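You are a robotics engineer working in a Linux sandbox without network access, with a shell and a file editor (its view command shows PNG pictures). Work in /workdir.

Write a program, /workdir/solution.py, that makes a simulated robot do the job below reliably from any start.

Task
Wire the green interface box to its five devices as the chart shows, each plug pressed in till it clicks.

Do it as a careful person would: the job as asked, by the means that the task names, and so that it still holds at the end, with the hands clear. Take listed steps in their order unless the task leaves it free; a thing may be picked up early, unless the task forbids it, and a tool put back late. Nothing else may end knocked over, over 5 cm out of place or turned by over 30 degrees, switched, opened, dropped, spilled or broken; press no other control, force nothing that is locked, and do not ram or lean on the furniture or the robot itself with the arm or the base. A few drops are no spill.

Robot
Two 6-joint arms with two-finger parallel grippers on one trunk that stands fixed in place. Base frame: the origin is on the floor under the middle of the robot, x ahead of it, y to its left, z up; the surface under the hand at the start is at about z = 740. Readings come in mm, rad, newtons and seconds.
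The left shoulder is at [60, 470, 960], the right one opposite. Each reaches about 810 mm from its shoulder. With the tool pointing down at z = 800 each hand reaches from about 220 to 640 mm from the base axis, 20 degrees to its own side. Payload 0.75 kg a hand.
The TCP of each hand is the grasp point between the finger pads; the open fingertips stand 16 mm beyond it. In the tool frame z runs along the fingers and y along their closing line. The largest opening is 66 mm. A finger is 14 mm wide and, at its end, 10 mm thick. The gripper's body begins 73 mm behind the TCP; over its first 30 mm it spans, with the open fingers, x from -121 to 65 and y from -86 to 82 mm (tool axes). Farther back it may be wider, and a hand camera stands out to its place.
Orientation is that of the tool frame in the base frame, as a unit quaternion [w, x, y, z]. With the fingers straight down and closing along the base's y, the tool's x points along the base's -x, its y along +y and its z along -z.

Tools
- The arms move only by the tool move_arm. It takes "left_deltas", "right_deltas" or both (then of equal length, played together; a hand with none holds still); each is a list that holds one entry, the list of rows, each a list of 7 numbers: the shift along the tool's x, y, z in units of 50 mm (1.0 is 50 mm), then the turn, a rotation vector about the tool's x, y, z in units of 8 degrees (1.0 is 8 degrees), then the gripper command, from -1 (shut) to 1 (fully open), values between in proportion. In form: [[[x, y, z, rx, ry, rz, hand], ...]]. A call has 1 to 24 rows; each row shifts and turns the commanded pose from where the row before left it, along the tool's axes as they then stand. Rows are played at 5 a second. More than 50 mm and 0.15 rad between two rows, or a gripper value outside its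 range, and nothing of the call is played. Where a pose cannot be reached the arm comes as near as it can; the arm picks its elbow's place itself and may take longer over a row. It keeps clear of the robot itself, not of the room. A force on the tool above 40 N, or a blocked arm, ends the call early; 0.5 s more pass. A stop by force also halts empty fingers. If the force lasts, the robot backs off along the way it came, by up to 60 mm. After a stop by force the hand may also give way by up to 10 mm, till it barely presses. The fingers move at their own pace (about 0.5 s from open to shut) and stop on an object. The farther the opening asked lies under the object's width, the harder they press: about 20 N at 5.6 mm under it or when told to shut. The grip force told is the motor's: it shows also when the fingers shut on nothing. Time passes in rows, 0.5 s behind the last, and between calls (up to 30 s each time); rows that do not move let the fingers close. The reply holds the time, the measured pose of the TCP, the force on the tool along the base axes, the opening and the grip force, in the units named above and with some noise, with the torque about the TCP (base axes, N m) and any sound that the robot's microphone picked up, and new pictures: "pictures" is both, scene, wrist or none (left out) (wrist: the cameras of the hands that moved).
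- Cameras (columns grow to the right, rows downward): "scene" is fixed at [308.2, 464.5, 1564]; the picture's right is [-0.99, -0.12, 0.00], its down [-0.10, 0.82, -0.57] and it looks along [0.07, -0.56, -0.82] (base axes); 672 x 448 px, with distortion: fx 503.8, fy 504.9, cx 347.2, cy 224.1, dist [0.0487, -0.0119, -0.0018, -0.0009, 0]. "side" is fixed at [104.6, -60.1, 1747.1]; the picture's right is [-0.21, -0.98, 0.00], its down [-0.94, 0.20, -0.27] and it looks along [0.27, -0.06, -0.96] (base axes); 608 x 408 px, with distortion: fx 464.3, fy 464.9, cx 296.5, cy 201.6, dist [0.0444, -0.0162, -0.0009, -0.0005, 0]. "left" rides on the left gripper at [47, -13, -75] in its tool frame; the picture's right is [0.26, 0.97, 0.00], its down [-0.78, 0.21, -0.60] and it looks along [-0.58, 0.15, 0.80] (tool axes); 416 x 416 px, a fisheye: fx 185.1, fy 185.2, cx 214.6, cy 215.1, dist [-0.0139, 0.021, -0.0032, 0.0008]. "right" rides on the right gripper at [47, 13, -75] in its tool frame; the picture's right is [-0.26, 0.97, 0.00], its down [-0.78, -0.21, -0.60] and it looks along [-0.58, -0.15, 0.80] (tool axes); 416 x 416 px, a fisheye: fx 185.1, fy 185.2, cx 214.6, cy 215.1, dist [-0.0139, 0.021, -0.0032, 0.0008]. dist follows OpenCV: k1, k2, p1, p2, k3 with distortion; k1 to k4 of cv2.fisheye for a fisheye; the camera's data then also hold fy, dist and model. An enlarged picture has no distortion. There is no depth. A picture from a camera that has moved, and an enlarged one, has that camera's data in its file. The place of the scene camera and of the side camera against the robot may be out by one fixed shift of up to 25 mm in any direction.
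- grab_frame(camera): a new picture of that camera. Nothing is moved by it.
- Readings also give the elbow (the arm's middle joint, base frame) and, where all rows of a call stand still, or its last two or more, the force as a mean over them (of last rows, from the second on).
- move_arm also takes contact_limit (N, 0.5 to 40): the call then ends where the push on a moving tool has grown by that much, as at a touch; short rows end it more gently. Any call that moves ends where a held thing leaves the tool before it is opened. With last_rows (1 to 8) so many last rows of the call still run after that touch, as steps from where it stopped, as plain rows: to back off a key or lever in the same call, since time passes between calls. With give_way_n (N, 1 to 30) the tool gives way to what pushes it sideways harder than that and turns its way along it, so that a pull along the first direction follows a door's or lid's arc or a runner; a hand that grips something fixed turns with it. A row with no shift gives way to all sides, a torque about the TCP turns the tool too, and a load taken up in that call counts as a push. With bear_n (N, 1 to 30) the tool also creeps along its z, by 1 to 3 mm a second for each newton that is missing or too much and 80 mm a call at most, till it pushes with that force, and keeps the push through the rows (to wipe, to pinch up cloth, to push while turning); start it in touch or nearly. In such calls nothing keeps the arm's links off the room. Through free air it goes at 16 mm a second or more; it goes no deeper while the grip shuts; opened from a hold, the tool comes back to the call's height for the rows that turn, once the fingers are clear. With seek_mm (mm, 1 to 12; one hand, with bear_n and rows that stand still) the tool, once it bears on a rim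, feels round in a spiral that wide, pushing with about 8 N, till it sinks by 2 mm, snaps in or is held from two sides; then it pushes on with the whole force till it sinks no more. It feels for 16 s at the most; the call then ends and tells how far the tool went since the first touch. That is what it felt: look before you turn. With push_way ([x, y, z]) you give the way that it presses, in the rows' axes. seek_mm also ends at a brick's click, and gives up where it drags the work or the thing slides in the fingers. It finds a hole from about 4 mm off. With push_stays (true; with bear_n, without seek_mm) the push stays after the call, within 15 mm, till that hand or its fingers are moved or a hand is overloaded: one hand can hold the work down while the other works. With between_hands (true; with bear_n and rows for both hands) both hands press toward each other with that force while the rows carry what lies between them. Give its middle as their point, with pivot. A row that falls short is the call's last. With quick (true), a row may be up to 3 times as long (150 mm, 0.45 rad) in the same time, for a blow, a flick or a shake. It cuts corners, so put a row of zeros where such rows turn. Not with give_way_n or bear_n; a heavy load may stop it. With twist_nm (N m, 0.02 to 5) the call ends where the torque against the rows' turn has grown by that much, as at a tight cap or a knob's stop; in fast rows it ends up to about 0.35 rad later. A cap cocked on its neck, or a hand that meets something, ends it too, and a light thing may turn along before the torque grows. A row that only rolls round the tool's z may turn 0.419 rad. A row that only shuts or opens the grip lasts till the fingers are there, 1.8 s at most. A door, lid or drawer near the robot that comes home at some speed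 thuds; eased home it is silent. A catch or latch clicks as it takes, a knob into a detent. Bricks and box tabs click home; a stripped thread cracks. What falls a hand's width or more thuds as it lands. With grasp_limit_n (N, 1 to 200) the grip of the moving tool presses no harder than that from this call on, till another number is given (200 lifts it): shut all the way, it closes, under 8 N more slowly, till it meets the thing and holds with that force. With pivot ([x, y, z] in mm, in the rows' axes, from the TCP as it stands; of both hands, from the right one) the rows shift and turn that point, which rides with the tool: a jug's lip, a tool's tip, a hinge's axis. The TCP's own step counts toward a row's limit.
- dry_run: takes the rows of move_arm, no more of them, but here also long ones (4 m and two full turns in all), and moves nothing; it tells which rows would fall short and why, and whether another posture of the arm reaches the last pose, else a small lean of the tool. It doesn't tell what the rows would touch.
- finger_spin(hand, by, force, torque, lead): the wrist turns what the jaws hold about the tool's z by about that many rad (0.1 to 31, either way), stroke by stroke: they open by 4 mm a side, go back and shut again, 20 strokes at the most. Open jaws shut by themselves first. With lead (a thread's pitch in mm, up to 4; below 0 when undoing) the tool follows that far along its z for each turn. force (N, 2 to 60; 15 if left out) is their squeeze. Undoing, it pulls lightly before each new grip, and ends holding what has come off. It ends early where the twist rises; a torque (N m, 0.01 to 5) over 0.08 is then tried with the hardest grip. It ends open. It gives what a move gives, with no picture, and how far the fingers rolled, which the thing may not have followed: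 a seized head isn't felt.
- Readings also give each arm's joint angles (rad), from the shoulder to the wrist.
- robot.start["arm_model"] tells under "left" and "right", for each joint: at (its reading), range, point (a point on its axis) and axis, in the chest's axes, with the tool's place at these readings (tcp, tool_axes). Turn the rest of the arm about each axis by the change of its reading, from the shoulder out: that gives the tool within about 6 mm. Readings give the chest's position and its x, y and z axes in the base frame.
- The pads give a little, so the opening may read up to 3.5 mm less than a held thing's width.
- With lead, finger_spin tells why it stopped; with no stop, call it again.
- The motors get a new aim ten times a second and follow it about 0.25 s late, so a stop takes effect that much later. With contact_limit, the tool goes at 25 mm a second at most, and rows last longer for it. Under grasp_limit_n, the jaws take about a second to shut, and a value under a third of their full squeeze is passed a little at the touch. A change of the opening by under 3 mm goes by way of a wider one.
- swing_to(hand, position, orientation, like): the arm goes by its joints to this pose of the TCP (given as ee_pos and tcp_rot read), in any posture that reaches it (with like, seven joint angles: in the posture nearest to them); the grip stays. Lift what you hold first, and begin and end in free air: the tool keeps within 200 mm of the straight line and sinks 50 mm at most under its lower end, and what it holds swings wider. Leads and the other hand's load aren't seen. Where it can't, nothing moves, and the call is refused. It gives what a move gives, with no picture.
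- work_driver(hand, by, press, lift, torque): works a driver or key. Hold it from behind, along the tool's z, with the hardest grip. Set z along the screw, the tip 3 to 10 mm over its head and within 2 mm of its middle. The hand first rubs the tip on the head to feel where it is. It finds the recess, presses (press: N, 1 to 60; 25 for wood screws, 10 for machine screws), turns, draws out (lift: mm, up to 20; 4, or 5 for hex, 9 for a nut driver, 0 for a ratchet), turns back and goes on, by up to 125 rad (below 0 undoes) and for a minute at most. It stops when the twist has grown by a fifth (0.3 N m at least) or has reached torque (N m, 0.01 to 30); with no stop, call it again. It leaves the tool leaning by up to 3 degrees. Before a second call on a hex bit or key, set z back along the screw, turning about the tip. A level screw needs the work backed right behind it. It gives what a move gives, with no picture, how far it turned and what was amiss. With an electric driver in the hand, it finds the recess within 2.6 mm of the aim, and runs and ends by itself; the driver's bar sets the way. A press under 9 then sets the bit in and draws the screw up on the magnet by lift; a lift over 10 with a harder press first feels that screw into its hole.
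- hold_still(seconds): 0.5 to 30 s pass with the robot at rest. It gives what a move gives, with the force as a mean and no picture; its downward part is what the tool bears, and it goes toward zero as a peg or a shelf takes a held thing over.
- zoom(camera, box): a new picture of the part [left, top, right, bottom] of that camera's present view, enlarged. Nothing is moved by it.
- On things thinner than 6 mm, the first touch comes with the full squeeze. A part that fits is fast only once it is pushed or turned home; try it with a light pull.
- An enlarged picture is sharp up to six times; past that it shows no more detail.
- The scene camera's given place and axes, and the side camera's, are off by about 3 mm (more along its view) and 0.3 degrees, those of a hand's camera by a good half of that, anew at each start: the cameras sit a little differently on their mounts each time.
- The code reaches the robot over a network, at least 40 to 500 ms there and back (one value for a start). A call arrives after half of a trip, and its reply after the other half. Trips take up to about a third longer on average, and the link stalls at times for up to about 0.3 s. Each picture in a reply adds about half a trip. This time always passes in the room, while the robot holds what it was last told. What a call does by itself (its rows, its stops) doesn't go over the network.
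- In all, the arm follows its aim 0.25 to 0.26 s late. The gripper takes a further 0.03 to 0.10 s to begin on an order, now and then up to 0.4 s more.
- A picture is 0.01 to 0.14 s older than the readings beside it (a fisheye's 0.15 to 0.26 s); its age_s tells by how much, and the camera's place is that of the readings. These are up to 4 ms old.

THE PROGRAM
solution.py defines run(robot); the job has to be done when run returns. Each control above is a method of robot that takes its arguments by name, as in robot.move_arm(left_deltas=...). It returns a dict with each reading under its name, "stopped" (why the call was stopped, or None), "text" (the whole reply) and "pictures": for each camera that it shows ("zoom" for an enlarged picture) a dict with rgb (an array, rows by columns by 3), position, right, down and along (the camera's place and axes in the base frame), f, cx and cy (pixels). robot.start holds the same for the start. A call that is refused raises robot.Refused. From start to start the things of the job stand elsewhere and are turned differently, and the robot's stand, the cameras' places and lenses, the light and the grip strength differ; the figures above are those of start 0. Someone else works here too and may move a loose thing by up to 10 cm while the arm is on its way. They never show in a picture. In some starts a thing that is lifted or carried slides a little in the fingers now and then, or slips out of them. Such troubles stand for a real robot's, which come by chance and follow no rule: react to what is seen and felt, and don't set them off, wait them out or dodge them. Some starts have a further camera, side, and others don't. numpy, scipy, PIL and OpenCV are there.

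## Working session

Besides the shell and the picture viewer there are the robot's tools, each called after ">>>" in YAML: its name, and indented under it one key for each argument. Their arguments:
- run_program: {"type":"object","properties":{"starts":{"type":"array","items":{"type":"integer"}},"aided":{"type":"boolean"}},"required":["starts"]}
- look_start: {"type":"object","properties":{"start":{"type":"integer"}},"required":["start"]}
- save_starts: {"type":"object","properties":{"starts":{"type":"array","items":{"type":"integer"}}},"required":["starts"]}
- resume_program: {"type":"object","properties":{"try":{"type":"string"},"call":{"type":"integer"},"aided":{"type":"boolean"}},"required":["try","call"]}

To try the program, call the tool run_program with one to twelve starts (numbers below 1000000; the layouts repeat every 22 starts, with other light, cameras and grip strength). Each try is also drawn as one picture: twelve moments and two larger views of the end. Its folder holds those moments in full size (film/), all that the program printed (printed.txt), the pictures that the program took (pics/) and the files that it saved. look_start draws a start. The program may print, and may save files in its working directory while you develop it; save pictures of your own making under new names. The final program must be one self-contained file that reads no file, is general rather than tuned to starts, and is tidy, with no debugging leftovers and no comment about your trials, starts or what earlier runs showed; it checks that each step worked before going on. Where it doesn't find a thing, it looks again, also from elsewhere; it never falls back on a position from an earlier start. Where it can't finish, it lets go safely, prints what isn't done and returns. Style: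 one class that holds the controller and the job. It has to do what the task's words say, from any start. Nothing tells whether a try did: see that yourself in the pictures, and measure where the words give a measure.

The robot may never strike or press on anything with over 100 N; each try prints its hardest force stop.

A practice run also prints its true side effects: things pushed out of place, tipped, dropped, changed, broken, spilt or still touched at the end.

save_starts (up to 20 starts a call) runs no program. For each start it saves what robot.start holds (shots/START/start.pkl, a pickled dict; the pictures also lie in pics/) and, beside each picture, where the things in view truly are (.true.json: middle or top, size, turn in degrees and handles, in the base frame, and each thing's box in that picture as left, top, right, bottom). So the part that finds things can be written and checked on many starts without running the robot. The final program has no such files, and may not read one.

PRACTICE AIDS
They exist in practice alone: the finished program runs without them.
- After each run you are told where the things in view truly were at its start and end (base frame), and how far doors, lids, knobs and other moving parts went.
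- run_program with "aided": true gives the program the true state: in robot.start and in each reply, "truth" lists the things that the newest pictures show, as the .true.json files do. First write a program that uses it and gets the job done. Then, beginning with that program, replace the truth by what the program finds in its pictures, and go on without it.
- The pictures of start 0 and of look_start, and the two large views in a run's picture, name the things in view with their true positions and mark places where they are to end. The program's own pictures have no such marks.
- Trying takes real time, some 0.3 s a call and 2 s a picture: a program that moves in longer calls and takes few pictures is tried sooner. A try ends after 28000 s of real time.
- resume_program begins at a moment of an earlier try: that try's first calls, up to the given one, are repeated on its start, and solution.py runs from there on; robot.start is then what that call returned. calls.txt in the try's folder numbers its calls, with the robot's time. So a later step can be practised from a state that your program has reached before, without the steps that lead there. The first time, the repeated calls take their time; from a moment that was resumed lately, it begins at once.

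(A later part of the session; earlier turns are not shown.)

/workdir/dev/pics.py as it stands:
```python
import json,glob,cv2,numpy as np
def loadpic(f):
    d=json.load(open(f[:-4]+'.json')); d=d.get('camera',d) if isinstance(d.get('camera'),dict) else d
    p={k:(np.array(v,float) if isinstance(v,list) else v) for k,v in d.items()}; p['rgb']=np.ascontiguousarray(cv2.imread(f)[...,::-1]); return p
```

```bash
cd /workdir; cat src/b_vision.py
```

```text
# ---------------------------------------------------------------- finding things in a picture

def project(picture, points):
    rays = points - picture['position']
    x, y, z = rays @ picture['right'], rays @ picture['down'], rays @ picture['along']
    k = picture.get('dist')
    if picture.get('model') == 'fisheye':
        radius = np.hypot(x, y) + 1e-9
        angle = np.arctan2(radius, z)
        scale = angle * np.polyval([*k[::-1], 1], angle ** 2) / radius
    elif k is not None:
        scale = np.polyval([k[1], k[0], 1], (x * x + y * y) / z ** 2) / z
    else:
        scale = 1 / z
    return np.stack([picture['cx'] + picture['f'] * x * scale,
                     picture['cy'] + picture.get('fy', picture['f']) * y * scale], -1)


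def sample(image, pixels):
    maps = pixels.astype(np.float32).reshape(-1, pixels.shape[-2], 2)
    values = cv2.remap(image, maps[..., 0], maps[..., 1], cv2.INTER_LINEAR, borderMode=cv2.BORDER_REPLICATE)
    return values.reshape(pixels.shape[:-1] + image.shape[2:])


def inside(picture, pixels):
    rows, columns = picture['rgb'].shape[:2]
    return ((pixels > 1) & (pixels < [columns - 2, rows - 2])).all(-1)


def onto_level(picture, point, height):
    """Where the line of sight through a point meets a level plane."""
    ray = point - picture['position']
    return picture['position'] + ray * (height - picture['position'][2]) / ray[2]


def top_view(picture, centre, half, step):
    """A level patch as if seen from above: its points, their colours and which are in view."""
    xs, ys = (centre[i] + np.arange(-half[i], half[i], step) for i in (0, 1))
    points = np.stack(np.broadcast_arrays(xs[:, None], ys[None], centre[2]), -1)
    pixels, rays = project(picture, points), points - picture['position']
    seen = (rays @ picture['along'] > 0.47 * norm(rays, axis=2)) & inside(picture, pixels)
    return points, sample(picture['rgb'].astype(np.float32), pixels), seen


def grey_of(pixels):
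    """The colour of the pale, dull background, against which all other colours are judged."""
    level = pixels.mean(1)
    pale = pixels[(level >= 0.6 * np.percentile(level, 90)) & (pixels.min(1) >= 0.6 * pixels.max(1))]
    return np.median(pale if len(pale) else pixels, 0)


def colour_maps(image, grey):
    """For each colour name, how well each pixel bears it out (0 to 1)."""
    relative = ((image + 4) / (grey + 4)).astype(np.float32)
    hue, saturation, value = np.moveaxis(cv2.cvtColor(relative, cv2.COLOR_RGB2HSV), 2, 0)
    vivid = ramp(saturation, 0.2, 0.45) * ramp(value, 0.15, 0.3)
    maps = {name: vivid * ramp(abs((hue - middle + 180) % 360 - 180), 1.3 * width, 0.8 * width)
            for name, (middle, width) in HUE.items()}
    maps['black'] = ramp(value, 0.72, 0.45) * np.maximum(ramp(saturation, 0.5, 0.3), ramp(value, 0.3, 0.15))
    maps['dark'] = ramp(value, 0.85, 0.5) * np.maximum(ramp(saturation, 0.6, 0.4), ramp(value, 0.35, 0.2))
    maps['white'] = ramp(value, 0.7, 0.95) * ramp(saturation, 0.4, 0.25)
    return maps


def peaks(score, apart, least):
    """Indices of the local maxima of a map, best first."""
    top = (score >= cv2.dilate(score, np.ones((2 * apart + 1,) * 2))) & (score > least)
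    return sorted(zip(*np.nonzero(top)), key=lambda index: -score[index])


def round_about(image, radius, count=8):
    """Copies of an image, each holding the values at one spot on a circle round every pixel."""
    turns = np.arange(count) * 2 * np.pi / count
    return np.array([np.roll(image, (round(radius * np.cos(t)), round(radius * np.sin(t))), (0, 1)) for t in turns])


def ring_map(image, seen):
    """How much each pixel of a top view (1 mm a pixel) looks like the hole of a free socket."""
    grey = cv2.GaussianBlur(image.mean(2), (0, 0), 1.0)
    ring = np.sort(round_about(grey, 7.7, 12), 0)
    even = ramp(ring[1] / (ring[-2] + 1), 0.35, 0.7)
    hole = np.maximum(grey, round_about(grey, 2).mean(0))
    return np.maximum(ring[1] - hole, 0) / (ring[1] + 30) * even * round_about(seen, 10).all(0)


def find_sockets(picture, centre, half):
    """The free sockets in a picture, told apart by what surrounds them: name -> (score, place)."""
    points, image, seen = top_view(picture, centre, half, 1.0)
    if seen.sum() < 1000:
        return {}
    score, maps = ring_map(image, seen), colour_maps(image, grey_of(image[seen]))
    rings = peaks(score, 10, 0.2)[:25]
    rim = {name: np.sort(round_about(maps[name], 14, 12), 0)[3:].mean(0) for name in ('red', 'blue', 'black', 'white')}
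    pale = [ring for ring in rings if rim['white'][ring] > 0.5]
    found = dict(zip(PORTS, port_row(pale, score)))

    def area(values, ring, ahead, aside):
        row, column = ring
        return values[max(row + ahead[0], 0):row + ahead[1], max(column - aside, 0):column + aside].sum()

    brass = np.maximum(maps['orange'], maps['yellow'])
    for ring in rings:
        dome = area(maps['orange'], ring, (10, 100), 70) > 500
        looks = {'crash sensor': rim['red'][ring], 'wire sensor': rim['blue'][ring],
                 'warning lamp' if dome else 'gas valve': rim['black'][ring]}
        name = max(looks, key=looks.get)
        if looks[name] > 0.4 and (name != 'gas valve' or area(brass, ring, (-60, 25), 35) > 15):
            found.setdefault(name, ring)
    for ring in pale:
        apart = abs(np.array(list(found.values())).reshape(-1, 2) - ring)
        in_row = ((apart[:, 0] < 22) & (apart[:, 1] < 140)).any() and (apart.max(1) > 60).all()
        if in_row and score[ring] > 0.28 and area(brass, ring, (-60, 0), 35) > 15:
            found.setdefault('flow switch', ring)
    return {name: (score[ring], onto_level(picture, points[ring], BENCH + SOCKET_HEIGHT[name]))
            for name, ring in found.items()}


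def find_socket_again(picture, name, row, plugged):
    """One socket, found through the pattern it forms with its neighbours. Gives (score, place).

    row: the expected places of those sockets; plugged: the colours of the plugs that sit in some.
    """
    reach, middle = 48, row[name]
    _, image, seen = top_view(picture, middle, (130, 250), 1.0)
    if seen.sum() < 1000:
        return 0.0, middle
    rings, maps = ring_map(image, seen), colour_maps(image, grey_of(image[seen]))
    seen = round_about(seen, 10).all(0)

    def around(values, point):
        spot = (onto_level(picture, point, middle[2]) - middle)[:2] + [130, 250]
        return cv2.getRectSubPix(values.astype(np.float32), (2 * reach + 1,) * 2, (float(spot[1]), float(spot[0])))

    shifts = np.stack(np.meshgrid(*[np.arange(-reach, reach + 1)] * 2, indexing='ij'), -1)
    own = around(rings, middle)
    total = np.minimum(own, 0.4) * 2.5 - 0.2 * (norm(shifts, axis=2) / 30) ** 2
    for other, point in row.items():
        if other in plugged:
            point, evidence = point + 20 * UP, cv2.blur(maps[plugged[other]], (9, 9))
        else:
            evidence = np.minimum(rings, 0.4) * 2.5
        if other != name:
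            total += around((cv2.dilate(evidence, np.ones((13, 13))) - 0.4) * seen, point)
    best = np.unravel_index((total + 0.1 * own - 9 * (own < 0.08)).argmax(), own.shape)
    return own[best], middle + flat(shifts[best])


def port_row(rings, score):
    """The five evenly spaced rings that stand out best, from left to right as the robot sees them."""
    best, best_score = [], 0
    for first in rings:
        for last in rings:
            span = np.subtract(last, first)
            if abs(norm(span) / (4 * PORT_PITCH) - 1) < 0.2 and span[1] < -abs(span[0]):
                slots = first + np.outer(np.arange(5) / 4, span)
                gaps = norm(slots[:, None] - np.array(rings), axis=2)
                row = [rings[i] for i in gaps.argmin(1)]
                weakest = min(score[ring] for ring in row)
                if gaps.min(1).max() < 6 and weakest > best_score:
                    best, best_score = row, weakest
    return best


def find_plugs(picture, colours, centre, half, step=1.5):
    """Plugs lying at about the height of `centre`: colour -> [(score, tip, direction)], best first."""
    points, image, seen = top_view(picture, centre, half, step)
    found = {colour: [] for colour in colours}
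    if seen.sum() < 500:
        return found
    maps = colour_maps(image, grey_of(image[seen]))
    maps['yellow'] = np.maximum(maps['yellow'], 0.7 * maps['orange'])
    pad = int(45 / step)
    turns = np.arange(0, 360, 7.5) * DEG
    cos, sin = np.cos(turns) / step, np.sin(turns) / step

    def padded(values):
        return np.pad(cv2.GaussianBlur((values * seen).astype(np.float32), (0, 0), 1.2 / step), pad)

    def at(values, spots):
        return np.mean([values[pad + rows[:, None] + np.rint(s * cos - t * sin).astype(int),
                               pad + columns[:, None] + np.rint(s * sin + t * cos).astype(int)] for s, t in spots], 0)

    dark = padded(maps['dark'])
    for colour in colours:
        body, other = padded(maps[colour]), padded(1 - maps[colour])
        rows, columns = np.nonzero(cv2.blur(maps[colour] * seen, (int(12 / step),) * 2) > 0.6)
        if not len(rows):
            continue
        collar = [(16, -3), (16, 0), (16, 3)]
        score = (at(body, [(s, t) for s in (-9, -3, 3, 8) for t in (-4.5, 0, 4.5)])
                 * np.minimum(*(at(other, [(s, t) for s in (-12, -4, 4, 11)]) for t in (12, -12)))
                 * at(other, collar) * (1 - 0.5 * at(dark, collar))
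                 * (0.25 + 0.75 * at(dark, [(25, 0), (27, 0), (29, 0)]))
                 * (1 - 0.6 * at(dark, [(39, 0), (28, 10), (28, -10)]))
                 * (0.5 + 0.5 * at(body, [(-15, 0), (-24, 0)])))
        best = score.max(1)
        while best.max() > 0.15 and len(found[colour]) < 4:
            i = best.argmax()
            direction = heading(turns[score[i].argmax()])
            found[colour].append((float(best[i]), points[rows[i], columns[i]] + 32.5 * direction, direction))
            best[np.hypot(rows - rows[i], columns - columns[i]) * step < 25] = 0
    return found


# ---------------------------------------------------------------- measuring things by their edges
# An outline is (points, tangents, tints): a tint is the colour change expected across the edge,
# toward its left, or zeros where any change will do.

def seen_from(axis, toward):
    """Two directions across an axis, the first one facing the viewer."""
    front = unit(toward - axis * (toward @ axis))
    return front, np.cross(axis, front)


def arc(centre, front, side, radius, turns, tint):
    turns = np.asarray(turns)[:, None]
    return (centre + radius * (front * np.cos(turns) + side * np.sin(turns)),
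            side * np.cos(turns) - front * np.sin(turns), np.tile(tint, (len(turns), 1)))


def plug_outline(tip, axis, eye, colour):
    tint, dark, anything = np.array(TINT[colour]), np.array(TINT['black']), np.zeros(3)
    front, side = seen_from(axis, eye - tip)
    parts = []
    for start, end, r0, r1, count, key in ((1.5, NOSE_END - 1.5, NOSE_RADIUS, NOSE_RADIUS, 10, dark),
                                           (NOSE_END + 1, COLLAR_END - 1, COLLAR_RADIUS, COLLAR_RADIUS, 6, anything),
                                           (COLLAR_END + 2, BODY_END - 1, BODY_RADIUS, BODY_RADIUS, 8, tint),
                                           (BODY_END, TAIL_END, BODY_RADIUS, TAIL_RADIUS, 6, tint)):
        share = (np.arange(count)[:, None] + 0.5) / count
        near = np.clip((r0 + (r1 - r0) * ((tip - eye) @ axis - start) / (end - start)) / ((eye - tip) @ front), -.9, .9)
        for way in (1, -1):
            out = front * near + way * side * np.sqrt(1 - near ** 2)
            line = out * (r1 - r0) - axis * (end - start)
            parts.append((tip - start * axis + r0 * out + share * line,
                          np.tile(way * unit(line), (count, 1)), np.tile(key, (count, 1))))
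    for at, radius, turns, key in ((0, NOSE_RADIUS - 0.7, np.linspace(-1.1, 1.1, 6), dark),
                                   (NOSE_END, COLLAR_RADIUS - 0.3, np.linspace(-.45, .45, 6), -dark),
                                   (NOSE_END, COLLAR_RADIUS - 0.3, [-1.15, -.95, -.75, .75, .95, 1.15], anything),
                                   (COLLAR_END, COLLAR_RADIUS, np.linspace(-1.2, 1.2, 14), tint),
                                   (TAIL_END, TAIL_RADIUS, np.linspace(-1.1, 1.1, 4), anything)):
        parts.append(arc(tip - at * axis, front, side, radius, turns, key))
    return [np.vstack(column) for column in zip(*parts)]


def ring_outline(centre, normal, eye):
    front, side = seen_from(normal, eye - centre)
    turns, anything = np.arange(40) * np.pi / 20, np.zeros(3)
    parts = [arc(centre, front, side, RING_RADIUS, turns, anything),
             arc(centre, front, side, HOLE_RADIUS, turns[::2], anything),
             arc(centre - RING_HEIGHT * normal, front, side, RING_RADIUS, np.linspace(-1.3, 1.3, 14), anything)]
    return [np.vstack(column) for column in zip(*parts)]


def behind_plug(points, eye, tip, axis):
    """Which points a plug hides from the eye."""
    along = np.arange(0, TAIL_END, 1.5)
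    balls = tip - np.outer(along, axis) - eye
    rays = (points - eye) / norm(points - eye, axis=1, keepdims=True)
    depth = rays @ balls.T
    gap = np.sqrt(np.maximum((balls ** 2).sum(1) - depth ** 2, 0))
    radius = np.where(along < NOSE_END + 3, NOSE_RADIUS, COLLAR_RADIUS) + 0.7
    return ((gap < radius) & (along > 1) & (depth < norm(points - eye, axis=1)[:, None] + 3)).any(1)


def edge_strength(picture, pixels, normals, tints, blur):
    cache = picture.setdefault('gradients', {})
    if blur not in cache:
        tone = cv2.GaussianBlur(np.sqrt(picture['rgb'].astype(np.float32) + 12), (0, 0), blur)
        cache[blur] = [cv2.Sobel(tone, cv2.CV_32F, i, 1 - i, borderType=cv2.BORDER_REPLICATE)
                       * (2.5 * np.hypot(blur, 0.7) / 8) for i in (1, 0)]
    gx, gy = (sample(gradient, pixels) for gradient in cache[blur])
    nx, ny = normals[:, :1].astype(np.float32), normals[:, 1:].astype(np.float32)
    across, along = gx * nx + gy * ny, gx * ny - gy * nx
    size = np.sqrt((across ** 2).mean(-1))
    squareness = size ** 2 / (size ** 2 + 2 * (along ** 2).mean(-1) + 1e-6)
    strength = np.where(tints.any(1), (across * tints.astype(np.float32)).sum(-1), size)
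    return np.maximum(strength, 0) * squareness * inside(picture, pixels)


def linearised(picture, outline, x):
    """An outline in the picture: pixels, normals, tangents, tints, and pixels per unit of x."""
    points, tangents, tints = outline(x)
    pixels = project(picture, points)
    tangents = project(picture, points + 0.2 * tangents) - pixels
    tangents /= norm(tangents, axis=1, keepdims=True) + 1e-9
    slopes = np.stack([(project(picture, outline(x + step)[0]) - pixels) / 0.01 for step in np.eye(len(x)) * 0.01])
    return pixels, np.c_[-tangents[:, 1], tangents[:, 0]], tangents, tints, slopes


def rough_fits(picture, outline, spread, keep=4):
    """A few distinct guesses for the outline's parameters, by a random search from coarse to fine."""
    random = np.random.default_rng(0)
    pixels, normals, _, tints, slopes = linearised(picture, outline, 0 * spread)
    across = (slopes * normals).sum(2)
    metric = across @ across.T / len(pixels)
    guesses = random.normal(size=(3000, len(spread))) * spread
    for blur in (4, 2, 1.2):
        if blur < 4:
            scatter = inv(metric / (1.2 * blur) ** 2 + np.diag((0.6 * spread) ** -2))
            noise = random.multivariate_normal(0 * spread, scatter, 39 * len(guesses))
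            guesses = np.vstack([guesses, np.repeat(guesses, 39, 0) + noise])
        strength = edge_strength(picture, pixels + np.tensordot(guesses, slopes, 1), normals, tints, blur)
        score = (strength / (strength + 0.5)).mean(1) - 0.004 * ((guesses / spread) ** 2).sum(1)
        guesses = guesses[np.argsort(-score)[:40]]
    kept = []
    for guess in guesses:
        if len(kept) < keep and all((guess - other) @ metric @ (guess - other) > 4 for other in kept):
            kept.append(guess)
    return kept


def refined_fit(picture, outline, x, spread):
    """Draw an outline onto the nearest edges. Gives its parameters and the share of it borne out."""
    for reach in (4, 3, 2, 2):
        pixels, normals, tangents, tints, slopes = linearised(picture, outline, x)
        slopes, offsets = (slopes * normals).sum(2).T, np.arange(-reach - 0.5, reach + 0.6, 0.5)
        profile = sum(edge_strength(picture, pixels + normals * offsets[:, None, None] + k * tangents,
                                    normals, tints, 0.9) for k in (-1.5, 0, 1.5)).T / 3
        middle = profile[:, 1:-1]
        merit = ((middle >= profile[:, 2:]) & (middle > profile[:, :-2])) * np.sqrt(middle)
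        best = (merit * np.exp(-0.5 * (offsets[1:-1] / (0.8 * reach)) ** 2)).argmax(1) + 1
        before, top, after = (profile[np.arange(len(best)), best + k] for k in (-1, 0, 1))
        hit = merit.max(1) > 0
        miss = offsets[best] + hit * 0.25 * (before - after) / np.minimum(before - 2 * top + after, -1e-6)
        trust, change = hit * ramp(top, 0.08, 0.55), 0 * x
        for scale in (0.6, 0.4, 0.3, 0.3):
            weight = trust / (1 + ((miss - slopes @ change) / (scale * reach)) ** 2) ** 2 / 0.5
            change = np.linalg.solve(slopes.T @ (slopes * weight[:, None]) + np.diag(spread ** -2),
                                     slopes.T @ (weight * miss) - x / spread ** 2)
        x = x + change
    return x, float(np.mean(trust * np.exp(-0.5 * ((miss - slopes @ change) / 0.8) ** 2)))


def fit_shape(picture, shape, point, axis, spread, pivot=0.0, visible=None):
    """Refine the place and axis of a round shape. Gives both, and the quality of the fit (0 to 1).

    spread: how far off they may be: across the line of sight, along it, and in degrees toward the
    viewer and sideways. The shape is taken to turn about a point `pivot` back along its axis.
    """
    eye, middle = picture['position'], point - pivot * axis
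    sight = unit(middle - eye)
    front, side = seen_from(axis, -sight)
    shifts, turns = np.array([side, np.cross(sight, side), sight]), np.array([front, side]) * DEG
    spread = np.array([spread[0], *spread], float)

    def state(x):
        new_axis = unit(axis + x[3:] @ turns)
        return middle + x[:3] @ shifts + pivot * new_axis, new_axis

    def outline(x):
        return [column[mask] for column in shape(*state(x), eye)]

    points = shape(point, axis, eye)[0]
    mask = inside(picture, project(picture, points)) & (visible(points) if visible else True)
    if mask.sum() < 20:
        return point, axis, 0.0
    fits = [refined_fit(picture, outline, guess, spread) for guess in rough_fits(picture, outline, spread)]
    x, quality = max(fits, key=lambda fit: fit[1] - 0.003 * ((fit[0] / spread) ** 2).sum())
    return *state(x), quality


def fit_plug(picture, colour, tip, axis, spread, visible=None):
    return fit_shape(picture, lambda *view: plug_outline(*view, colour), tip, axis, spread, 26.0, visible)


def fit_ring(picture, centre, normal, spread, visible=None):
    return fit_shape(picture, ring_outline, centre, normal, spread, 0.0, visible)
```

```bash
cd /workdir; cat src/c_job.py
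```

```text
# ---------------------------------------------------------------- the controller and the job

class Wiring:
    """Drives the two arms and wires the box. A step that fails raises RuntimeError and is tried again."""

    def __init__(self, robot):
        self.robot = robot
        self.state = robot.start
        self.aim = {hand: self.tool(hand) for hand in SIDE}
        self.opening = dict.fromkeys(SIDE, 66.0)
        self.lens = {hand: robot.start['pictures'][hand] for hand in SIDE}
        self.mount = {hand: inv(self.tool(hand)) @ self.camera_pose(self.lens[hand]) for hand in SIDE}
        self.way = {hand: np.ones(6) for hand in SIDE}          # each joint's last direction
        self.lag = {hand: np.zeros(6) for hand in SIDE}         # and how far it then trailed its command
        self.bias = {hand: [] for hand in SIDE}                 # where seated plugs seemed to be off their holes
        self.parked = set()
        self.sockets = {}       # name -> place
        self.leads = {}         # colour -> (port, device)
        self.loose = {}         # colour -> [(score, tip, direction)] as last seen
        self.plugged = {}       # socket name -> colour
        self.held = None        # (tip, axis) of the plug in the working hand, in tool axes
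        self.clicked = False
        self.setbacks = 0

    # ------------------------------------------------------------ readings and pictures

    def call(self, control, **arguments):
        try:
            reply = getattr(self.robot, control)(**arguments)
        except self.robot.Refused as refusal:
            raise RuntimeError(f'{control} was refused: {refusal}') from refusal
        if 'left_ee_pos' in reply:
            self.state = reply
        self.clicked |= any(sound in line for line in reply['text'].splitlines() if 'heard' in line
                            for sound in ('snap', 'click'))
        return reply

    def tool(self, hand):
        w, x, y, z = self.state[f'{hand}_tcp_rot']
        return pose(Rotation.from_quat([x, y, z, w]).as_matrix(), self.state[f'{hand}_ee_pos'])

    def joints(self, hand):
        return posture_near(hand, self.tool(hand), np.delete(self.state[f'{hand}_joint angles'], 2))

    def width(self, hand):
        return self.state[f'{hand}_gripper_width']

    @staticmethod
    def camera_pose(picture):
        axes = np.array([picture['right'], picture['down'], picture['along']]).T
        return pose(Rotation.from_matrix(axes).as_matrix(), picture['position'])

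    def grab(self, camera):
        return self.call('grab_frame', camera=camera)['pictures'][camera]

    def zoom(self, hand, point, radius):
        """An enlarged picture of what lies round a point, and the tool's pose when it was taken."""
        camera = self.tool(hand) @ self.mount[hand]
        view = dict(self.lens[hand], position=camera[:3, 3], **dict(zip(('right', 'down', 'along'), camera[:3, :3].T)))
        half = int(np.clip(view['f'] * radius / norm(point - camera[:3, 3]), 34, 80))
        column, row = np.clip(project(view, point), half, np.array(view['rgb'].shape[1::-1]) - 1 - half).astype(int).tolist()
        picture = self.call('zoom', camera=hand, box=[column - half, row - half, column + half, row + half])['pictures']['zoom']
        return picture, self.camera_pose(picture) @ inv(self.mount[hand])

    # ------------------------------------------------------------ moving

    def play(self, hand, goals, rest=0):
        """Lead the commanded pose through the given poses, a row each."""
        grip, rows = float(self.opening[hand] / 33 - 1), []
        for goal in goals:
            step = inv(self.aim[hand]) @ goal
            turn = rotation_vector(step[:3, :3])
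            count = int(max(norm(step[:3, 3]) / 45, norm(turn) / 0.14)) + 1
            for i in range(count):
                shift = rotation(turn * i / count).T @ step[:3, 3] / count
                rows.append([*(shift / 50).tolist(), *(turn / count / (8 * DEG)).tolist(), grip])
            self.aim[hand] = goal
        rows += [[0, 0, 0, 0, 0, 0, grip]] * rest
        for first in range(0, len(rows), 24):
            reply = self.call('move_arm', **{f'{hand}_deltas': [rows[first:first + 24]]})
            if reply['stopped']:
                self.aim[hand] = self.tool(hand)
                raise RuntimeError(f"the {hand} arm was stopped: {reply['stopped']}")

    def fingers(self, hand, opening):
        self.opening[hand] = opening
        self.play(hand, [], rest=3)

    def note_lag(self, hand, before):
        q = self.joints(hand)
        moved = abs(q - before) * LEVER > 0.6
        self.way[hand] = np.where(moved, np.sign(q - before), self.way[hand])
        self.lag[hand] = np.where(moved, posture_near(hand, self.aim[hand], q) - q, self.lag[hand])

    def swing(self, hand, q):
        """Go through free air to a posture, the other arm out of the way."""
        other = next(name for name in SIDE if name != hand)
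        if other not in self.parked:
            self.park(other)
        self.parked.discard(hand)
        self.swing_alone(hand, q)

    def swing_alone(self, hand, q):
        before, goal = self.joints(hand), forward(hand, q)
        x, y, z, w = Rotation.from_matrix(goal[:3, :3]).as_quat().tolist()
        reply = self.call('swing_to', hand=hand, position=goal[:3, 3].tolist(), orientation=[w, x, y, z],
                          like=np.insert(q, 2, 0).tolist())
        self.aim[hand] = self.tool(hand) if reply['stopped'] else goal
        self.note_lag(hand, before)
        if reply['stopped']:
            raise RuntimeError(f"the {hand} arm was stopped: {reply['stopped']}")

    def park(self, hand):
        self.swing_alone(hand, self.view_posture(hand, [270, 440 * SIDE[hand], 1070], [300, 440 * SIDE[hand], BENCH]))
        self.parked.add(hand)

    def steer(self, hand, goal, pace=15.0, touching=False):
        """Bring the measured pose to a goal, leading each joint by what its friction swallows."""
        q, here = self.joints(hand), self.tool(hand)
        step, lag = posture_near(hand, goal, q) - q, posture_near(hand, self.aim[hand], q) - q
        want = np.sign(step) * (abs(step) * LEVER > 0.15)
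        needed = self.lag[hand] + (want != self.way[hand]) * want * DEAD_BAND
        lead = lag + 0.85 * want * np.maximum(want * (needed - lag), 0)
        turn = rotation_vector(here[:3, :3].T @ goal[:3, :3])
        count = int(max(norm(goal[:3, 3] - here[:3, 3]) / pace, norm(turn) / 0.08)) + 1
        path, along = [], q
        for share in np.arange(1, count + 1) / count:
            along = posture_near(hand, pose(here[:3, :3] @ rotation(turn * share),
                                            here[:3, 3] + share * (goal[:3, 3] - here[:3, 3])), along)
            path.append(forward(hand, along + lead))
        self.play(hand, path)
        if not touching:
            self.note_lag(hand, q)

    def view_posture(self, hand, eye, target):
        """The posture that puts the hand's camera at `eye`, with `target` clear of the fingers."""
        ahead, drop = target[0] - eye[0], eye[2] - target[2]
        axes = facing(0, np.arctan2(drop, ahead) + 3 * DEG) @ about_z(15 * DEG * SIDE[hand])
        tool = pose(axes, eye - axes @ self.mount[hand][:3, 3])
        return max(postures(hand, tool), key=lambda q: min(leeway(q), 0.2) - 0.02 * abs(q[3]))

    # ------------------------------------------------------------ looking about

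    def survey_sockets(self):
        seen = {}
        for x, y in ((370, 270), (370, -270), (350, -60), (350, 60), (400, 370), (400, -400), (330, 170), (330, -170)):
            hand = 'left' if y > 0 else 'right'
            self.swing(hand, self.view_posture(hand, [x, y, 1030], [520, y, BENCH + 55]))
            picture = self.grab(hand)
            found = find_sockets(picture, np.array([530, y, BENCH + 55]), (120, 330))
            for name, (score, point) in found.items():
                middle = found['port 3'][1] if name in PORTS else point
                merit = (0.5 if name in PORTS else min(score, 0.5)) - norm(middle - picture['position']) / 1000
                if name not in seen or merit > seen[name][0]:
                    seen[name] = merit, point
            if len(seen) == len(SOCKET_HEIGHT) and abs(y) != 270:
                break
        self.sockets = {name: point for name, (_, point) in seen.items()}

    def read_chart(self):
        self.leads = {'red': ('port 1', 'crash sensor'), 'yellow': ('port 2', 'gas valve'),
                      'blue': ('port 3', 'wire sensor'), 'black': ('port 4', 'warning lamp'),
                      'green': ('port 5', 'flow switch')}

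    def free_ends(self, colour):
        return [name for name in self.leads[colour] if name not in self.plugged]

    def row_x(self):
        return np.median([point[0] for point in self.sockets.values()])

    def look_at_bench(self, y, colours):
        """Look down on the leads at y and note the plugs in view."""
        hand, x = 'left' if y > 0 else 'right', self.row_x() - 200
        self.swing(hand, self.view_posture(hand, [x - 30, y, 1050], [x + 10, y, BENCH]))
        found = find_plugs(self.grab(hand), colours, np.array([x, y, BENCH + BODY_RADIUS]), (180, 300))
        for colour, plugs in found.items():
            fresh = [plug for plug in plugs if plug[0] > 0.35]
            kept = [old for old in self.loose.get(colour, []) if abs(old[1][1] - y) > 150]
            merged = []
            for plug in sorted(fresh + kept, key=lambda plug: -plug[0]):
                if all(norm(plug[1] - other[1]) > 80 for other in merged):
                    merged.append(plug)
            self.loose[colour] = merged[:len(self.free_ends(colour))]

    def search(self, colours, near=0.0):
        """Look from one place after another till the free plugs of these leads are known."""
        for y in sorted((260, -300, 100, -100, 420, -460), key=lambda y: abs(y - near) + 150 * (abs(y) not in (260, 300))):
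            if all(len(self.loose.get(colour, [])) >= len(self.free_ends(colour)) for colour in colours):
                return
            self.look_at_bench(y, colours)

    # ------------------------------------------------------------ planning

    def clearance(self, tool):
        """The least gap between the gripper's body and the bench or the things on it."""
        posts = []
        for name, point in self.sockets.items():
            posts.append((point[0] - 11, point[1], 44, point[2]) if name in PORTS else (*point[:2], 28, point[2]))
            if name == 'warning lamp':
                posts.append((point[0] + 40, point[1], 22, point[2] + 50))
            if name in self.plugged:
                posts.append((*point[:2], 8, point[2] + 90))
        posts, points = np.array(posts), place(tool, HAND_OUTLINE)
        beside = norm(points[:, None, :2] - posts[:, :2], axis=2) - posts[:, 2]
        return min(np.maximum(beside, points[:, None, 2] - posts[:, 3]).min(), points[:, 2].min() - BENCH)

    @staticmethod
    def grasp_pose(tip, direction, tilt, lean=0.0):
        """The fingers astride a lying plug, slanted toward its tip, their ends level with its underside."""
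        axes = facing(np.arctan2(-direction[1], -direction[0]), np.pi / 2 + tilt)
        axes = rotation(lean * unit(flat(direction))) @ axes
        return pose(axes, tip - GRIP_AT * direction - 10.5 * axes[:, 2])

    def grasps(self, hand, tip, direction, tilts):
        """Ways to take a plug: (cost, tilt, lean, posture above it)."""
        out = []
        for tilt in tilts:
            for lean in (0, 8 * DEG, -8 * DEG):
                tool = self.grasp_pose(tip, direction, tilt, lean)
                above, gap = shifted(tool, -110 * tool[:3, 2]), self.clearance(tool)
                for q in postures(hand, tool):
                    stages = [q, posture_near(hand, above, q), posture_near(hand, shifted(tool, 110 * UP), q)]
                    room, bend = min(map(leeway, stages)), min(stage[4] * np.sign(q[4]) for stage in stages)
                    if room > 0.03 and bend > 0.12 and gap > 2:
                        cost = (4 * abs(lean) + 3 * abs(tilt - 27 * DEG) + 2 * ramp(gap, 20, 0)
                                + ramp(room, 0.2, 0) + ramp(bend, 0.4, 0.1))
                        out.append((cost, tilt, lean, stages[1]))
        return out

    @staticmethod
    def over_socket(point, normal, yaw, held, height):
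        """The tool's pose with the held plug's tip `height` over a socket and its axis in line."""
        tip, axis = held
        axes = facing(yaw, np.arctan2(axis[2], axis[0]))
        axes = align(axes @ axis, -normal) @ axes
        return pose(axes, point + height * normal - axes @ tip)

    @staticmethod
    def facing_socket(point, yaw):
        """The pose from which the camera sees a socket and its neighbours past the held plug."""
        return pose(facing(yaw, 42 * DEG), point + 112 * UP - 30 * heading(yaw))

    def approaches(self, hand, name):
        """Ways to come at a socket: (cost, yaw, posture facing it)."""
        out, point = [], self.sockets[name]
        held = np.array([29.0, 0, 25.0]), np.array([np.cos(27 * DEG), 0, np.sin(27 * DEG)])
        for yaw in np.arange(-40, 41, 8) * DEG:
            tool = self.over_socket(point, UP, yaw, held, -NOSE_END)
            gap = self.clearance(tool)
            for q in postures(hand, tool):
                stages = [q] + [posture_near(hand, other, q) for other in (
                    shifted(tool, 60 * UP), shifted(tool, -70 * tool[:3, 2]), self.facing_socket(point, yaw))]
                room, bend = min(map(leeway, stages)), min(stage[4] * np.sign(q[4]) for stage in stages)
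                if room > 0.1 and bend > 0.2 and gap > 0:
                    cost = 2 * yaw ** 2 + 2 * ramp(gap, 25, 0) + ramp(room, 0.4, 0.1) + 2 * ramp(bend, 0.55, 0.2)
                    out.append((cost, yaw, stages[-1]))
        return out

    def carry_cost(self, hand, start, end):
        """A long turn twists the lead; a low path sweeps over things."""
        path = [forward(hand, start + (end - start) * share) for share in np.linspace(0, 1, 7)]
        turn = sum(norm(rotation_vector(a[:3, :3].T @ b[:3, :3])) for a, b in zip(path, path[1:]))
        return 0.8 * turn + 0.1 * abs(end - start).sum() + 3 * ramp(min(map(self.clearance, path)), 30, 0)

    def plan(self, plug, name):
        """The best way to take a plug to a socket: (cost, hand, grasp, approach), or None."""
        options = []
        for hand in SIDE:
            grasps = sorted(self.grasps(hand, *plug[1:], (27 * DEG, 21 * DEG)), key=lambda way: way[0])[:4]
            approaches = sorted(self.approaches(hand, name), key=lambda way: way[0])[:6] if grasps else []
            options += [(grasp[0] + approach[0] + self.carry_cost(hand, grasp[-1], approach[-1]), hand, grasp, approach)
                        for grasp in grasps for approach in approaches]
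        return min(options, key=lambda option: option[0], default=None)

    def choose_end(self, colour):
        """Which of a lead's plugs goes into which socket next, so that the other end is left well placed."""
        def cost(plug, name):
            way = self.plan(plug, name)
            return way[0] if way else 15

        options, ends, plugs = [], self.free_ends(colour), self.loose[colour]
        for plug in plugs:
            for name in ends:
                total = cost(plug, name) + norm(plug[1] - self.sockets[name]) / 150 + 0.5 * (name not in PORTS)
                for other, last in zip([p for p in plugs if p is not plug], [n for n in ends if n != name]):
                    away = flat(other[1] - self.sockets[name])
                    drag = max(norm(away) - 460, 0)
                    moved = (other[0], other[1] - drag * unit(away), unit(away) if drag else other[2])
                    total += cost(moved, last) + norm(other[1] - self.sockets[last]) / 150 + drag / 60
                options.append((total, plug, name))
        return min(options, key=lambda option: option[0])[1:]

    # ------------------------------------------------------------ taking a plug

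    def pick(self, hand, colour, plug, grasp):
        _, tilt, lean, above = grasp
        _, tip, direction = plug
        self.swing(hand, above)
        self.fingers(hand, 24)
        near = find_plugs(self.grab(hand), [colour], tip - GRIP_AT * direction, (130, 130), 1.2)[colour]
        near = [other for other in near if other[0] > 0.25 and norm(other[1] - tip) < 60 and other[2] @ direction > 0.85]
        if not near:
            raise RuntimeError(f'the {colour} plug is no longer where it was seen')
        _, tip, direction = near[0]
        spread = (2.5, 10, 5, 4)
        for back in (55, 20, None):
            picture, _ = self.zoom(hand, tip - 24 * direction, 40)
            tip, direction, quality = fit_plug(picture, colour, tip, direction, spread)
            if quality < 0.25:
                raise RuntimeError(f'the {colour} plug is not seen clearly')
            goal, spread = self.grasp_pose(tip, direction, tilt, lean), (2, 4, 3, 2)
            if back:
                self.steer(hand, shifted(goal, -back * goal[:3, 2]))
        self.steer(hand, shifted(goal, -6 * goal[:3, 2]), pace=6)
        self.steer(hand, shifted(goal, -1.5 * UP), pace=2.5, touching=True)
        tool = self.tool(hand)
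        self.fingers(hand, 0)
        self.held = place(inv(tool), tip) * [1, 0, 1], unit(tool[:3, :3].T @ direction * [1, 0, 1])
        self.steer(hand, shifted(self.tool(hand), 40 * UP), pace=10)
        self.check_grip(hand, colour)
        self.measure_held(*self.zoom(hand, place(self.tool(hand), self.held[0] - 20 * self.held[1]), 34),
                          colour, (2.5, 3, 5, 2))
        self.steer(hand, shifted(self.tool(hand), 70 * UP), pace=20)

    def check_grip(self, hand, colour):
        if not 11 < self.width(hand) < 16:
            raise RuntimeError(f'the {colour} plug is not in the fingers')

    def measure_held(self, picture, tool, colour, spread, visible=None):
        """Measure the plug in the fingers, searching wider if it has slid."""
        tip, axis = place(tool, self.held[0]), tool[:3, :3] @ self.held[1]
        for trial, enough in ((spread, 0.4), ((5, 4, 10, 2.5), 0.25)):
            *found, quality = fit_plug(picture, colour, tip, axis, trial, visible)
            if quality > enough:
                self.held = place(inv(tool), found[0]), tool[:3, :3].T @ found[1]
                return
        raise RuntimeError(f'the {colour} plug is not seen in the fingers')

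    def carry(self, hand, end):
        start = self.joints(hand)
        count = int(abs(end - start).max() / 0.9) + 1
        for share in np.arange(1, count + 1) / count:
            self.swing(hand, start + (end - start) * share)

    # ------------------------------------------------------------ plugging it in

    def locate(self, hand, name):
        """The socket's place as this hand sees it from where it is now."""
        row = {other: self.sockets[other] for other in (PORTS if name in PORTS else [name])}
        score, point = find_socket_again(self.grab(hand), name, row, self.plugged)
        if score < 0.12:
            raise RuntimeError(f'{name} is not seen')
        point, normal, quality = fit_ring(self.zoom(hand, point, 25)[0], point, UP, (2, 8, 3, 3))
        if quality < 0.25:
            raise RuntimeError(f'{name} is not seen clearly')
        return point, normal

    def gauge(self, hand, colour, point, normal, slack):
        """Measure plug and socket in one picture. Gives the socket's place and axis."""
        self.check_grip(hand, colour)
        tool = self.tool(hand)
        top, bottom = place(tool, self.held[0] - 45 * self.held[1]), point - 10 * normal
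        picture, tool = self.zoom(hand, (top + bottom) / 2, 0.5 * norm(top - bottom) + 2)
        self.measure_held(picture, tool, colour, (1.5, 1.5, 2.5, 1), lambda points: (points - point) @ normal > 0.5)
        tip, axis = place(tool, self.held[0]), tool[:3, :3] @ self.held[1]
        found, turned, quality = fit_ring(picture, point, normal, (slack, 1.5 * slack, 1.0, 1.0),
                                          lambda points: ~behind_plug(points, picture['position'], tip, axis))
        return (found, unit(turned + normal)) if quality > 0.25 else (point, normal)

    def tip_offset(self, hand, point, normal):
        """The held plug's tip against the socket: (offset across its axis, height over its ring)."""
        offset = place(self.tool(hand), self.held[0]) - point
        height = offset @ normal
        bias = np.sum(self.bias[hand], 0) / (len(self.bias[hand]) + 0.5)
        return offset - height * normal - bias, height

    def insert(self, hand, colour, name, approach):
        _, yaw, posture = approach
        self.carry(hand, posture)
        self.check_grip(hand, colour)
        point, normal = self.locate(hand, name)
        for height, slack in ((32, 2.5), (14, 1.5)):
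            self.steer(hand, self.over_socket(point, normal, yaw, self.held, height))
            point, normal = self.gauge(hand, colour, point, normal, slack)
        for ahead in (0, 0, 1.1, -1.1, 0, 2.2, -2.2):
            self.steer(hand, self.over_socket(point, normal, yaw, self.held, 7), pace=6)
            point, normal, entered = self.enter(hand, colour, point, normal, ahead * heading(yaw))
            if entered and self.press(hand, colour, point, normal):
                self.plugged[name] = colour
                self.let_go(hand)
                return
            self.steer(hand, shifted(self.tool(hand), (12 - self.tip_offset(hand, point, normal)[1]) * normal), pace=6)
            point, normal = self.gauge(hand, colour, point, normal, 1.0)
        raise RuntimeError(f'the {colour} plug does not go into {name}')

    def enter(self, hand, colour, point, normal, trial):
        """Centre the nose just over the hole and lower it. Tells whether it went in."""
        lowered = 0
        for step in range(9):
            point, normal = self.gauge(hand, colour, point, normal, 1.0)
            across, height = self.tip_offset(hand, point, normal)
            if height < -2.5 or lowered == 2:
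                break
            centred = norm(across - trial) < 0.5 + 0.1 * step
            lowered += height < 3.5 and (centred or height < 0.5)
            drop = height + 4.5 if lowered else max(height - (2 if centred else 3), 0)
            self.steer(hand, shifted(self.tool(hand), trial - across - drop * normal), pace=3, touching=bool(lowered))
        return point, normal, height < -2.5

    def press(self, hand, colour, point, normal):
        """Press along the socket's axis, a few newtons at a time, till the plug clicks."""
        self.clicked, start, q = False, self.tool(hand)[:3, 3], self.joints(hand)
        travel = jacobian(hand, q)
        compliance = travel @ (travel / STIFFNESS).T
        for _ in range(12):
            drift = self.tool(hand)[:3, 3] - start
            force = -2.2 * normal - np.linalg.solve(compliance, drift - normal * (drift @ normal))
            command = posture_near(hand, self.aim[hand], q) + travel.T @ force / STIFFNESS
            self.play(hand, [forward(hand, command)])
            if self.clicked:
                break
        point, normal = self.gauge(hand, colour, point, normal, 1.0)
        offset = place(self.tool(hand), self.held[0]) - point
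        seated = offset @ normal < (-7 if self.clicked else -9.8)
        if seated and norm(flat(offset)) < 2.5:
            self.bias[hand].append(offset - normal * (offset @ normal))
        q = self.joints(hand)
        self.play(hand, [forward(hand, q + self.lag[hand] - 0.5 * self.way[hand] * DEAD_BAND)] )
        return seated

    def let_go(self, hand):
        self.held = None
        self.fingers(hand, 27)
        tool = self.tool(hand)
        self.steer(hand, shifted(tool, -30 * tool[:3, 2]), pace=8)
        self.steer(hand, shifted(tool, -90 * tool[:3, 2] + 30 * UP), pace=20)

    # ------------------------------------------------------------ the job

    def connect(self, colour):
        """Put the next free plug of a lead into its socket."""
        plug, name = self.choose_end(colour)
        way = self.plan(plug, name)
        if way is None:
            raise RuntimeError(f'no hand can take the {colour} plug to {name}')
        _, hand, grasp, approach = way
        others = [other for other in self.loose[colour] if other is not plug]
        self.loose[colour] = []
        self.last_y = others[0][1][1] if others else plug[1][1]
        self.pick(hand, colour, plug, grasp)
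        self.insert(hand, colour, name, approach)

    def work(self):
        if not self.sockets:
            self.survey_sockets()
            self.read_chart()
            self.search(list(self.leads))
            self.last_y = 0
        while len(self.plugged) < 10:
            todo = [colour for colour in self.leads if self.free_ends(colour)]
            colour = max(todo, key=lambda c: 1000 * (len(self.free_ends(c)) == 1) + max([p[1][0] for p in self.loose[c]] + [0]))
            self.search([colour], self.last_y)
            if not self.loose[colour]:
                raise RuntimeError(f'no {colour} plug is in sight')
            self.connect(colour)
        for hand in SIDE:
            self.park(hand)


def run(robot):
    Wiring(robot).work()
```

```bash
cd /workdir; cat src/z_dev.py; cat dev/sol.py; cat dev/v.py; cat dev/t11.py; ls runs
```

```text
# ================= development wrapper =================
import pickle as _pk, time as _time, traceback as _tb, os as _os
np.set_printoptions(precision=1, suppress=True, linewidth=200)
_LOG = []; _N = [0, 0]; _OUT = open('dev.txt', 'w')
def say(*a): print(_N[0], *a, file=_OUT, flush=True)
def _wrap(name, show):
    f = globals()[name]
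    def g(picture, *a, **k):
        r = f(picture, *a, **k); n = picture.get('n')
        args = [x for x in a if not callable(x)]
        _LOG.append((name, n, args, r)); say('   ', name, f'#{n}', show(args, r)); return r
    globals()[name] = g
_wrap('fit_plug', lambda a, r: f'q{r[2]:.2f} d{r[0]-a[1]} turn {angle_between(r[1],a[2])/DEG:.1f}')
_wrap('fit_ring', lambda a, r: f'q{r[2]:.2f} at {r[0]} d{r[0]-a[0]} n{r[1][:2]/DEG}')
_wrap('find_socket_again', lambda a, r: f'{r[0]:.2f} d{r[1]-a[1][a[0]]}')
_wrap('find_plugs', lambda a, r: ' '.join(f'{c[:3]}{p[0]*100:.0f}({p[1][0]:.0f},{p[1][1]:.0f},{np.arctan2(p[2][1],p[2][0])/DEG:.0f})' for c in r for p in r[c]))
_wrap('find_sockets', lambda a, r: ' '.join(f'{k[0]+k[-1]}{v[0]*100:.0f}({v[1][0]:.0f},{v[1][1]:.0f})' for k, v in r.items()))
class Dev(Wiring):
    def call(self, control, **k):
        _N[0] += 1; r = super().call(control, **k)
        for p in r.get('pictures', {}).values(): p['n'] = _N[1]; _N[1] += 1
        h = k.get('hand') or next((h for h in SIDE if h + '_deltas' in k), None)
        if h:
            extra = [l for l in r['text'].split('\n') if not l.startswith(('left', 'right', 'chest', 'clock'))]
            say(control[:4], h[0], 'p', r[h + '_ee_pos'], 'F', np.round(r[h + '_contact_force']).astype(int).tolist(), 'w', r[h + '_gripper_width'], r['stopped'] or '', *extra)
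            _LOG.append(('move', _N[0], h, {a: b for a, b in r.items() if a.startswith(h) or a == 'clock'}, self.aim[h].copy()))
        return r
    def steer(self, hand, goal, **k):
        q = self.joints(hand); t = posture_near(hand, goal, q)
        super().steer(hand, goal, **k); q1 = self.joints(hand); tip = self.held[0] if self.held else np.zeros(3)
        _LOG.append(('steer', _N[0], hand, q, t, q1, posture_near(hand, self.aim[hand], q1), k))
        say('      miss', place(self.tool(hand), tip) - place(goal, tip))
    def gauge(self, hand, colour, *a):
        r = super().gauge(hand, colour, *a); ac, hh = self.tip_offset(hand, *r); ax = self.tool(hand)[:3, :3] @ self.held[1]
        say('      GAUGE across', ac[:2], f'h {hh:.1f} tilt', (np.cross(ax, -r[1]) / DEG)[:2], 'held', self.held[0], f'{np.arctan2(self.held[1][2], self.held[1][0])/DEG:.1f}'); return r
    def connect(self, colour):
        _pk.dump({k: v for k, v in self.__dict__.items() if k != 'robot'}, open(f'state_{_N[0]}.pkl', 'wb'))
        say('CONNECT', colour, f"t={self.state['clock']:.0f}"); return super().connect(colour)
    def pick(self, hand, colour, plug, grasp):
        say('PICK', hand, colour, plug[1], plug[2], 'cost %.1f tilt %.0f lean %.0f' % (grasp[0], grasp[1] / DEG, grasp[2] / DEG), grasp[3]); super().pick(hand, colour, plug, grasp)
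        say('PICKED', self.held[0], f'{np.arctan2(self.held[1][2], self.held[1][0])/DEG:.1f}')
    def insert(self, hand, colour, name, approach):
        say('INSERT', hand, colour, name, 'cost %.1f yaw %.0f' % (approach[0], approach[1] / DEG), approach[2]); super().insert(hand, colour, name, approach)
        say('SEATED', name, 'click' if self.clicked else 'SILENT', 'bias', self.bias[hand][-1:] )
def run(robot):
    t0 = _time.time()
    if RESUME:
        w = Dev.__new__(Dev); w.__dict__.update(_pk.load(open(f'/workdir/runs/{RESUME[0]}/state_{RESUME[1]}.pkl', 'rb'))); w.robot = robot; _N[0] = RESUME[1]
    else: w = Dev(robot)
    try: w.work()
    except Exception as e:
        say(_tb.format_exc()); print('FAILED', repr(e)[:150])
    finally:
        _pk.dump(_LOG, open('log.pkl', 'wb')); print(len(w.plugged), 'plugged; setbacks', w.setbacks, f'real {_time.time()-t0:.0f}s')
exec(''.join(open('/workdir/src/'+f).read() for f in ('a_geometry.py','b_vision.py','c_job.py')))
import pickle,json,glob,time
np.set_printoptions(precision=1,suppress=True,linewidth=200)
RIG={'gas valve':(544,343),'wire sensor':(544,256),'flow switch':(544,170),**{f'port {i+1}':(554,58-44*i) for i in range(5)},'crash sensor':(546,-252),'warning lamp':(532,-360)}
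def offline(s,dx=0,dy=0):
    class R: start=pickle.load(open(f'/workdir/shots/{s}/start.pkl','rb'))
    w=Wiring(R); w.sockets={k:np.array([v[0]+dx,v[1]+dy,BENCH+SOCKET_HEIGHT[k]]) for k,v in RIG.items()}; return w
from pics import loadpic
from mont import mont
class Run:
    def __init__(s,pre):
        s.dir=sorted(glob.glob(f'/workdir/runs/{pre}*'))[0]; s.files=[f for f in sorted(glob.glob(s.dir+'/pics/*.png'),key=lambda f:int(f.split('/')[-1].split('_')[0])) if '/000_' not in f]
        s.log=pickle.load(open(s.dir+'/log.pkl','rb'))
    def pic(s,n): return loadpic(s.files[n])
    def show(s,n,marks=True,scale=1):
        p=s.pic(n); im=cv2.resize(p['rgb'][...,::-1],None,fx=scale,fy=scale,interpolation=cv2.INTER_CUBIC)
        for l in s.log:
            if marks and l[1]==n and l[0] in('fit_plug','fit_ring'):
                P=(plug_outline(*l[3][:2],p['position'],l[2][0]) if l[0]=='fit_plug' else ring_outline(*l[3][:2],p['position']))[0]
                for u in project(p,P): cv2.circle(im,tuple(int(v) for v in ((u+.5)*scale-.5)*16),14,(255,0,255) if l[0]=='fit_ring' else (0,255,255),-1,cv2.LINE_AA,4)
        return im
# v.py run cols scale marks n1 n2 ...
from sol import *; import sys
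r=Run(sys.argv[1]); ns=[int(a) for a in sys.argv[5:]]
mont([r.show(n,int(sys.argv[4]),float(sys.argv[3])) for n in ns],int(sys.argv[2]),'/workdir/out/a.png',1,ns)
from sol import *
for s,dx,dy in ((0,0,-100),(6,0,0),(8,0,50),(9,-50,-100)):
    w=offline(s,dx,dy); w.read_chart()
    th={(t['name'],t['centre'][1]>-60):t for f in glob.glob(f'/workdir/shots/{s}/pics/*.true.json') for t in json.load(open(f))['things'] if t['name'].endswith('plug')}
    for c in w.leads:
        w.loose[c]=[(1,np.array(t['centre'])+[0,27*(2*k[1]-1),0],np.array([0,2.*k[1]-1,0])) for k,t in th.items() if k[0].startswith(c)]
        t0=time.time(); plug,name=w.choose_end(c); out=[]
        for p,n in ((plug,name),*zip([p for p in w.loose[c] if p is not plug],[n for n in w.leads[c] if n!=name])):
            y=w.plan(p,n); out.append(f'{p[1][:2]}>{n} '+(f'{y[1][0]} c{y[0]:.1f} g{y[2][0]:.1f} t{y[2][1]/DEG:.0f} l{y[2][2]/DEG:.0f} {y[2][3][3:]} a{y[3][0]:.1f} y{y[3][1]/DEG:.0f} {y[3][2][3:]}' if y else 'NONE'))
        print(s,c[:3],' || '.join(out))
print(time.time()-t0)
for h,e,t in [('left' if y>0 else 'right',[x,y,1030],[520,y,795]) for x,y in ((370, 270), (370, -270), (350, -60), (350, 60), (400, 370), (330, 170))]+[('left',[270,440,1070],[300,440,740])]+[('left',[315,y,1050],[355,y,740]) for y in (100,260,460)]:
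    q=w.view_posture(h,e,t); C=forward(h,q)@w.mount[h]; print(h,e,q,round(leeway(q),2),C[:3,3],C[:3,0])
002_start1
004_start0
005_start0
006_start0
007_start0
007_start1
008_start0
009_start0
010_start0
011_start0
011_start1
012_start0
013_start10
013_start11
013_start12
013_start13
013_start2
013_start3
013_start4
013_start5
013_start6
013_start7
013_start8
013_start9
014_start0
015_start6
```

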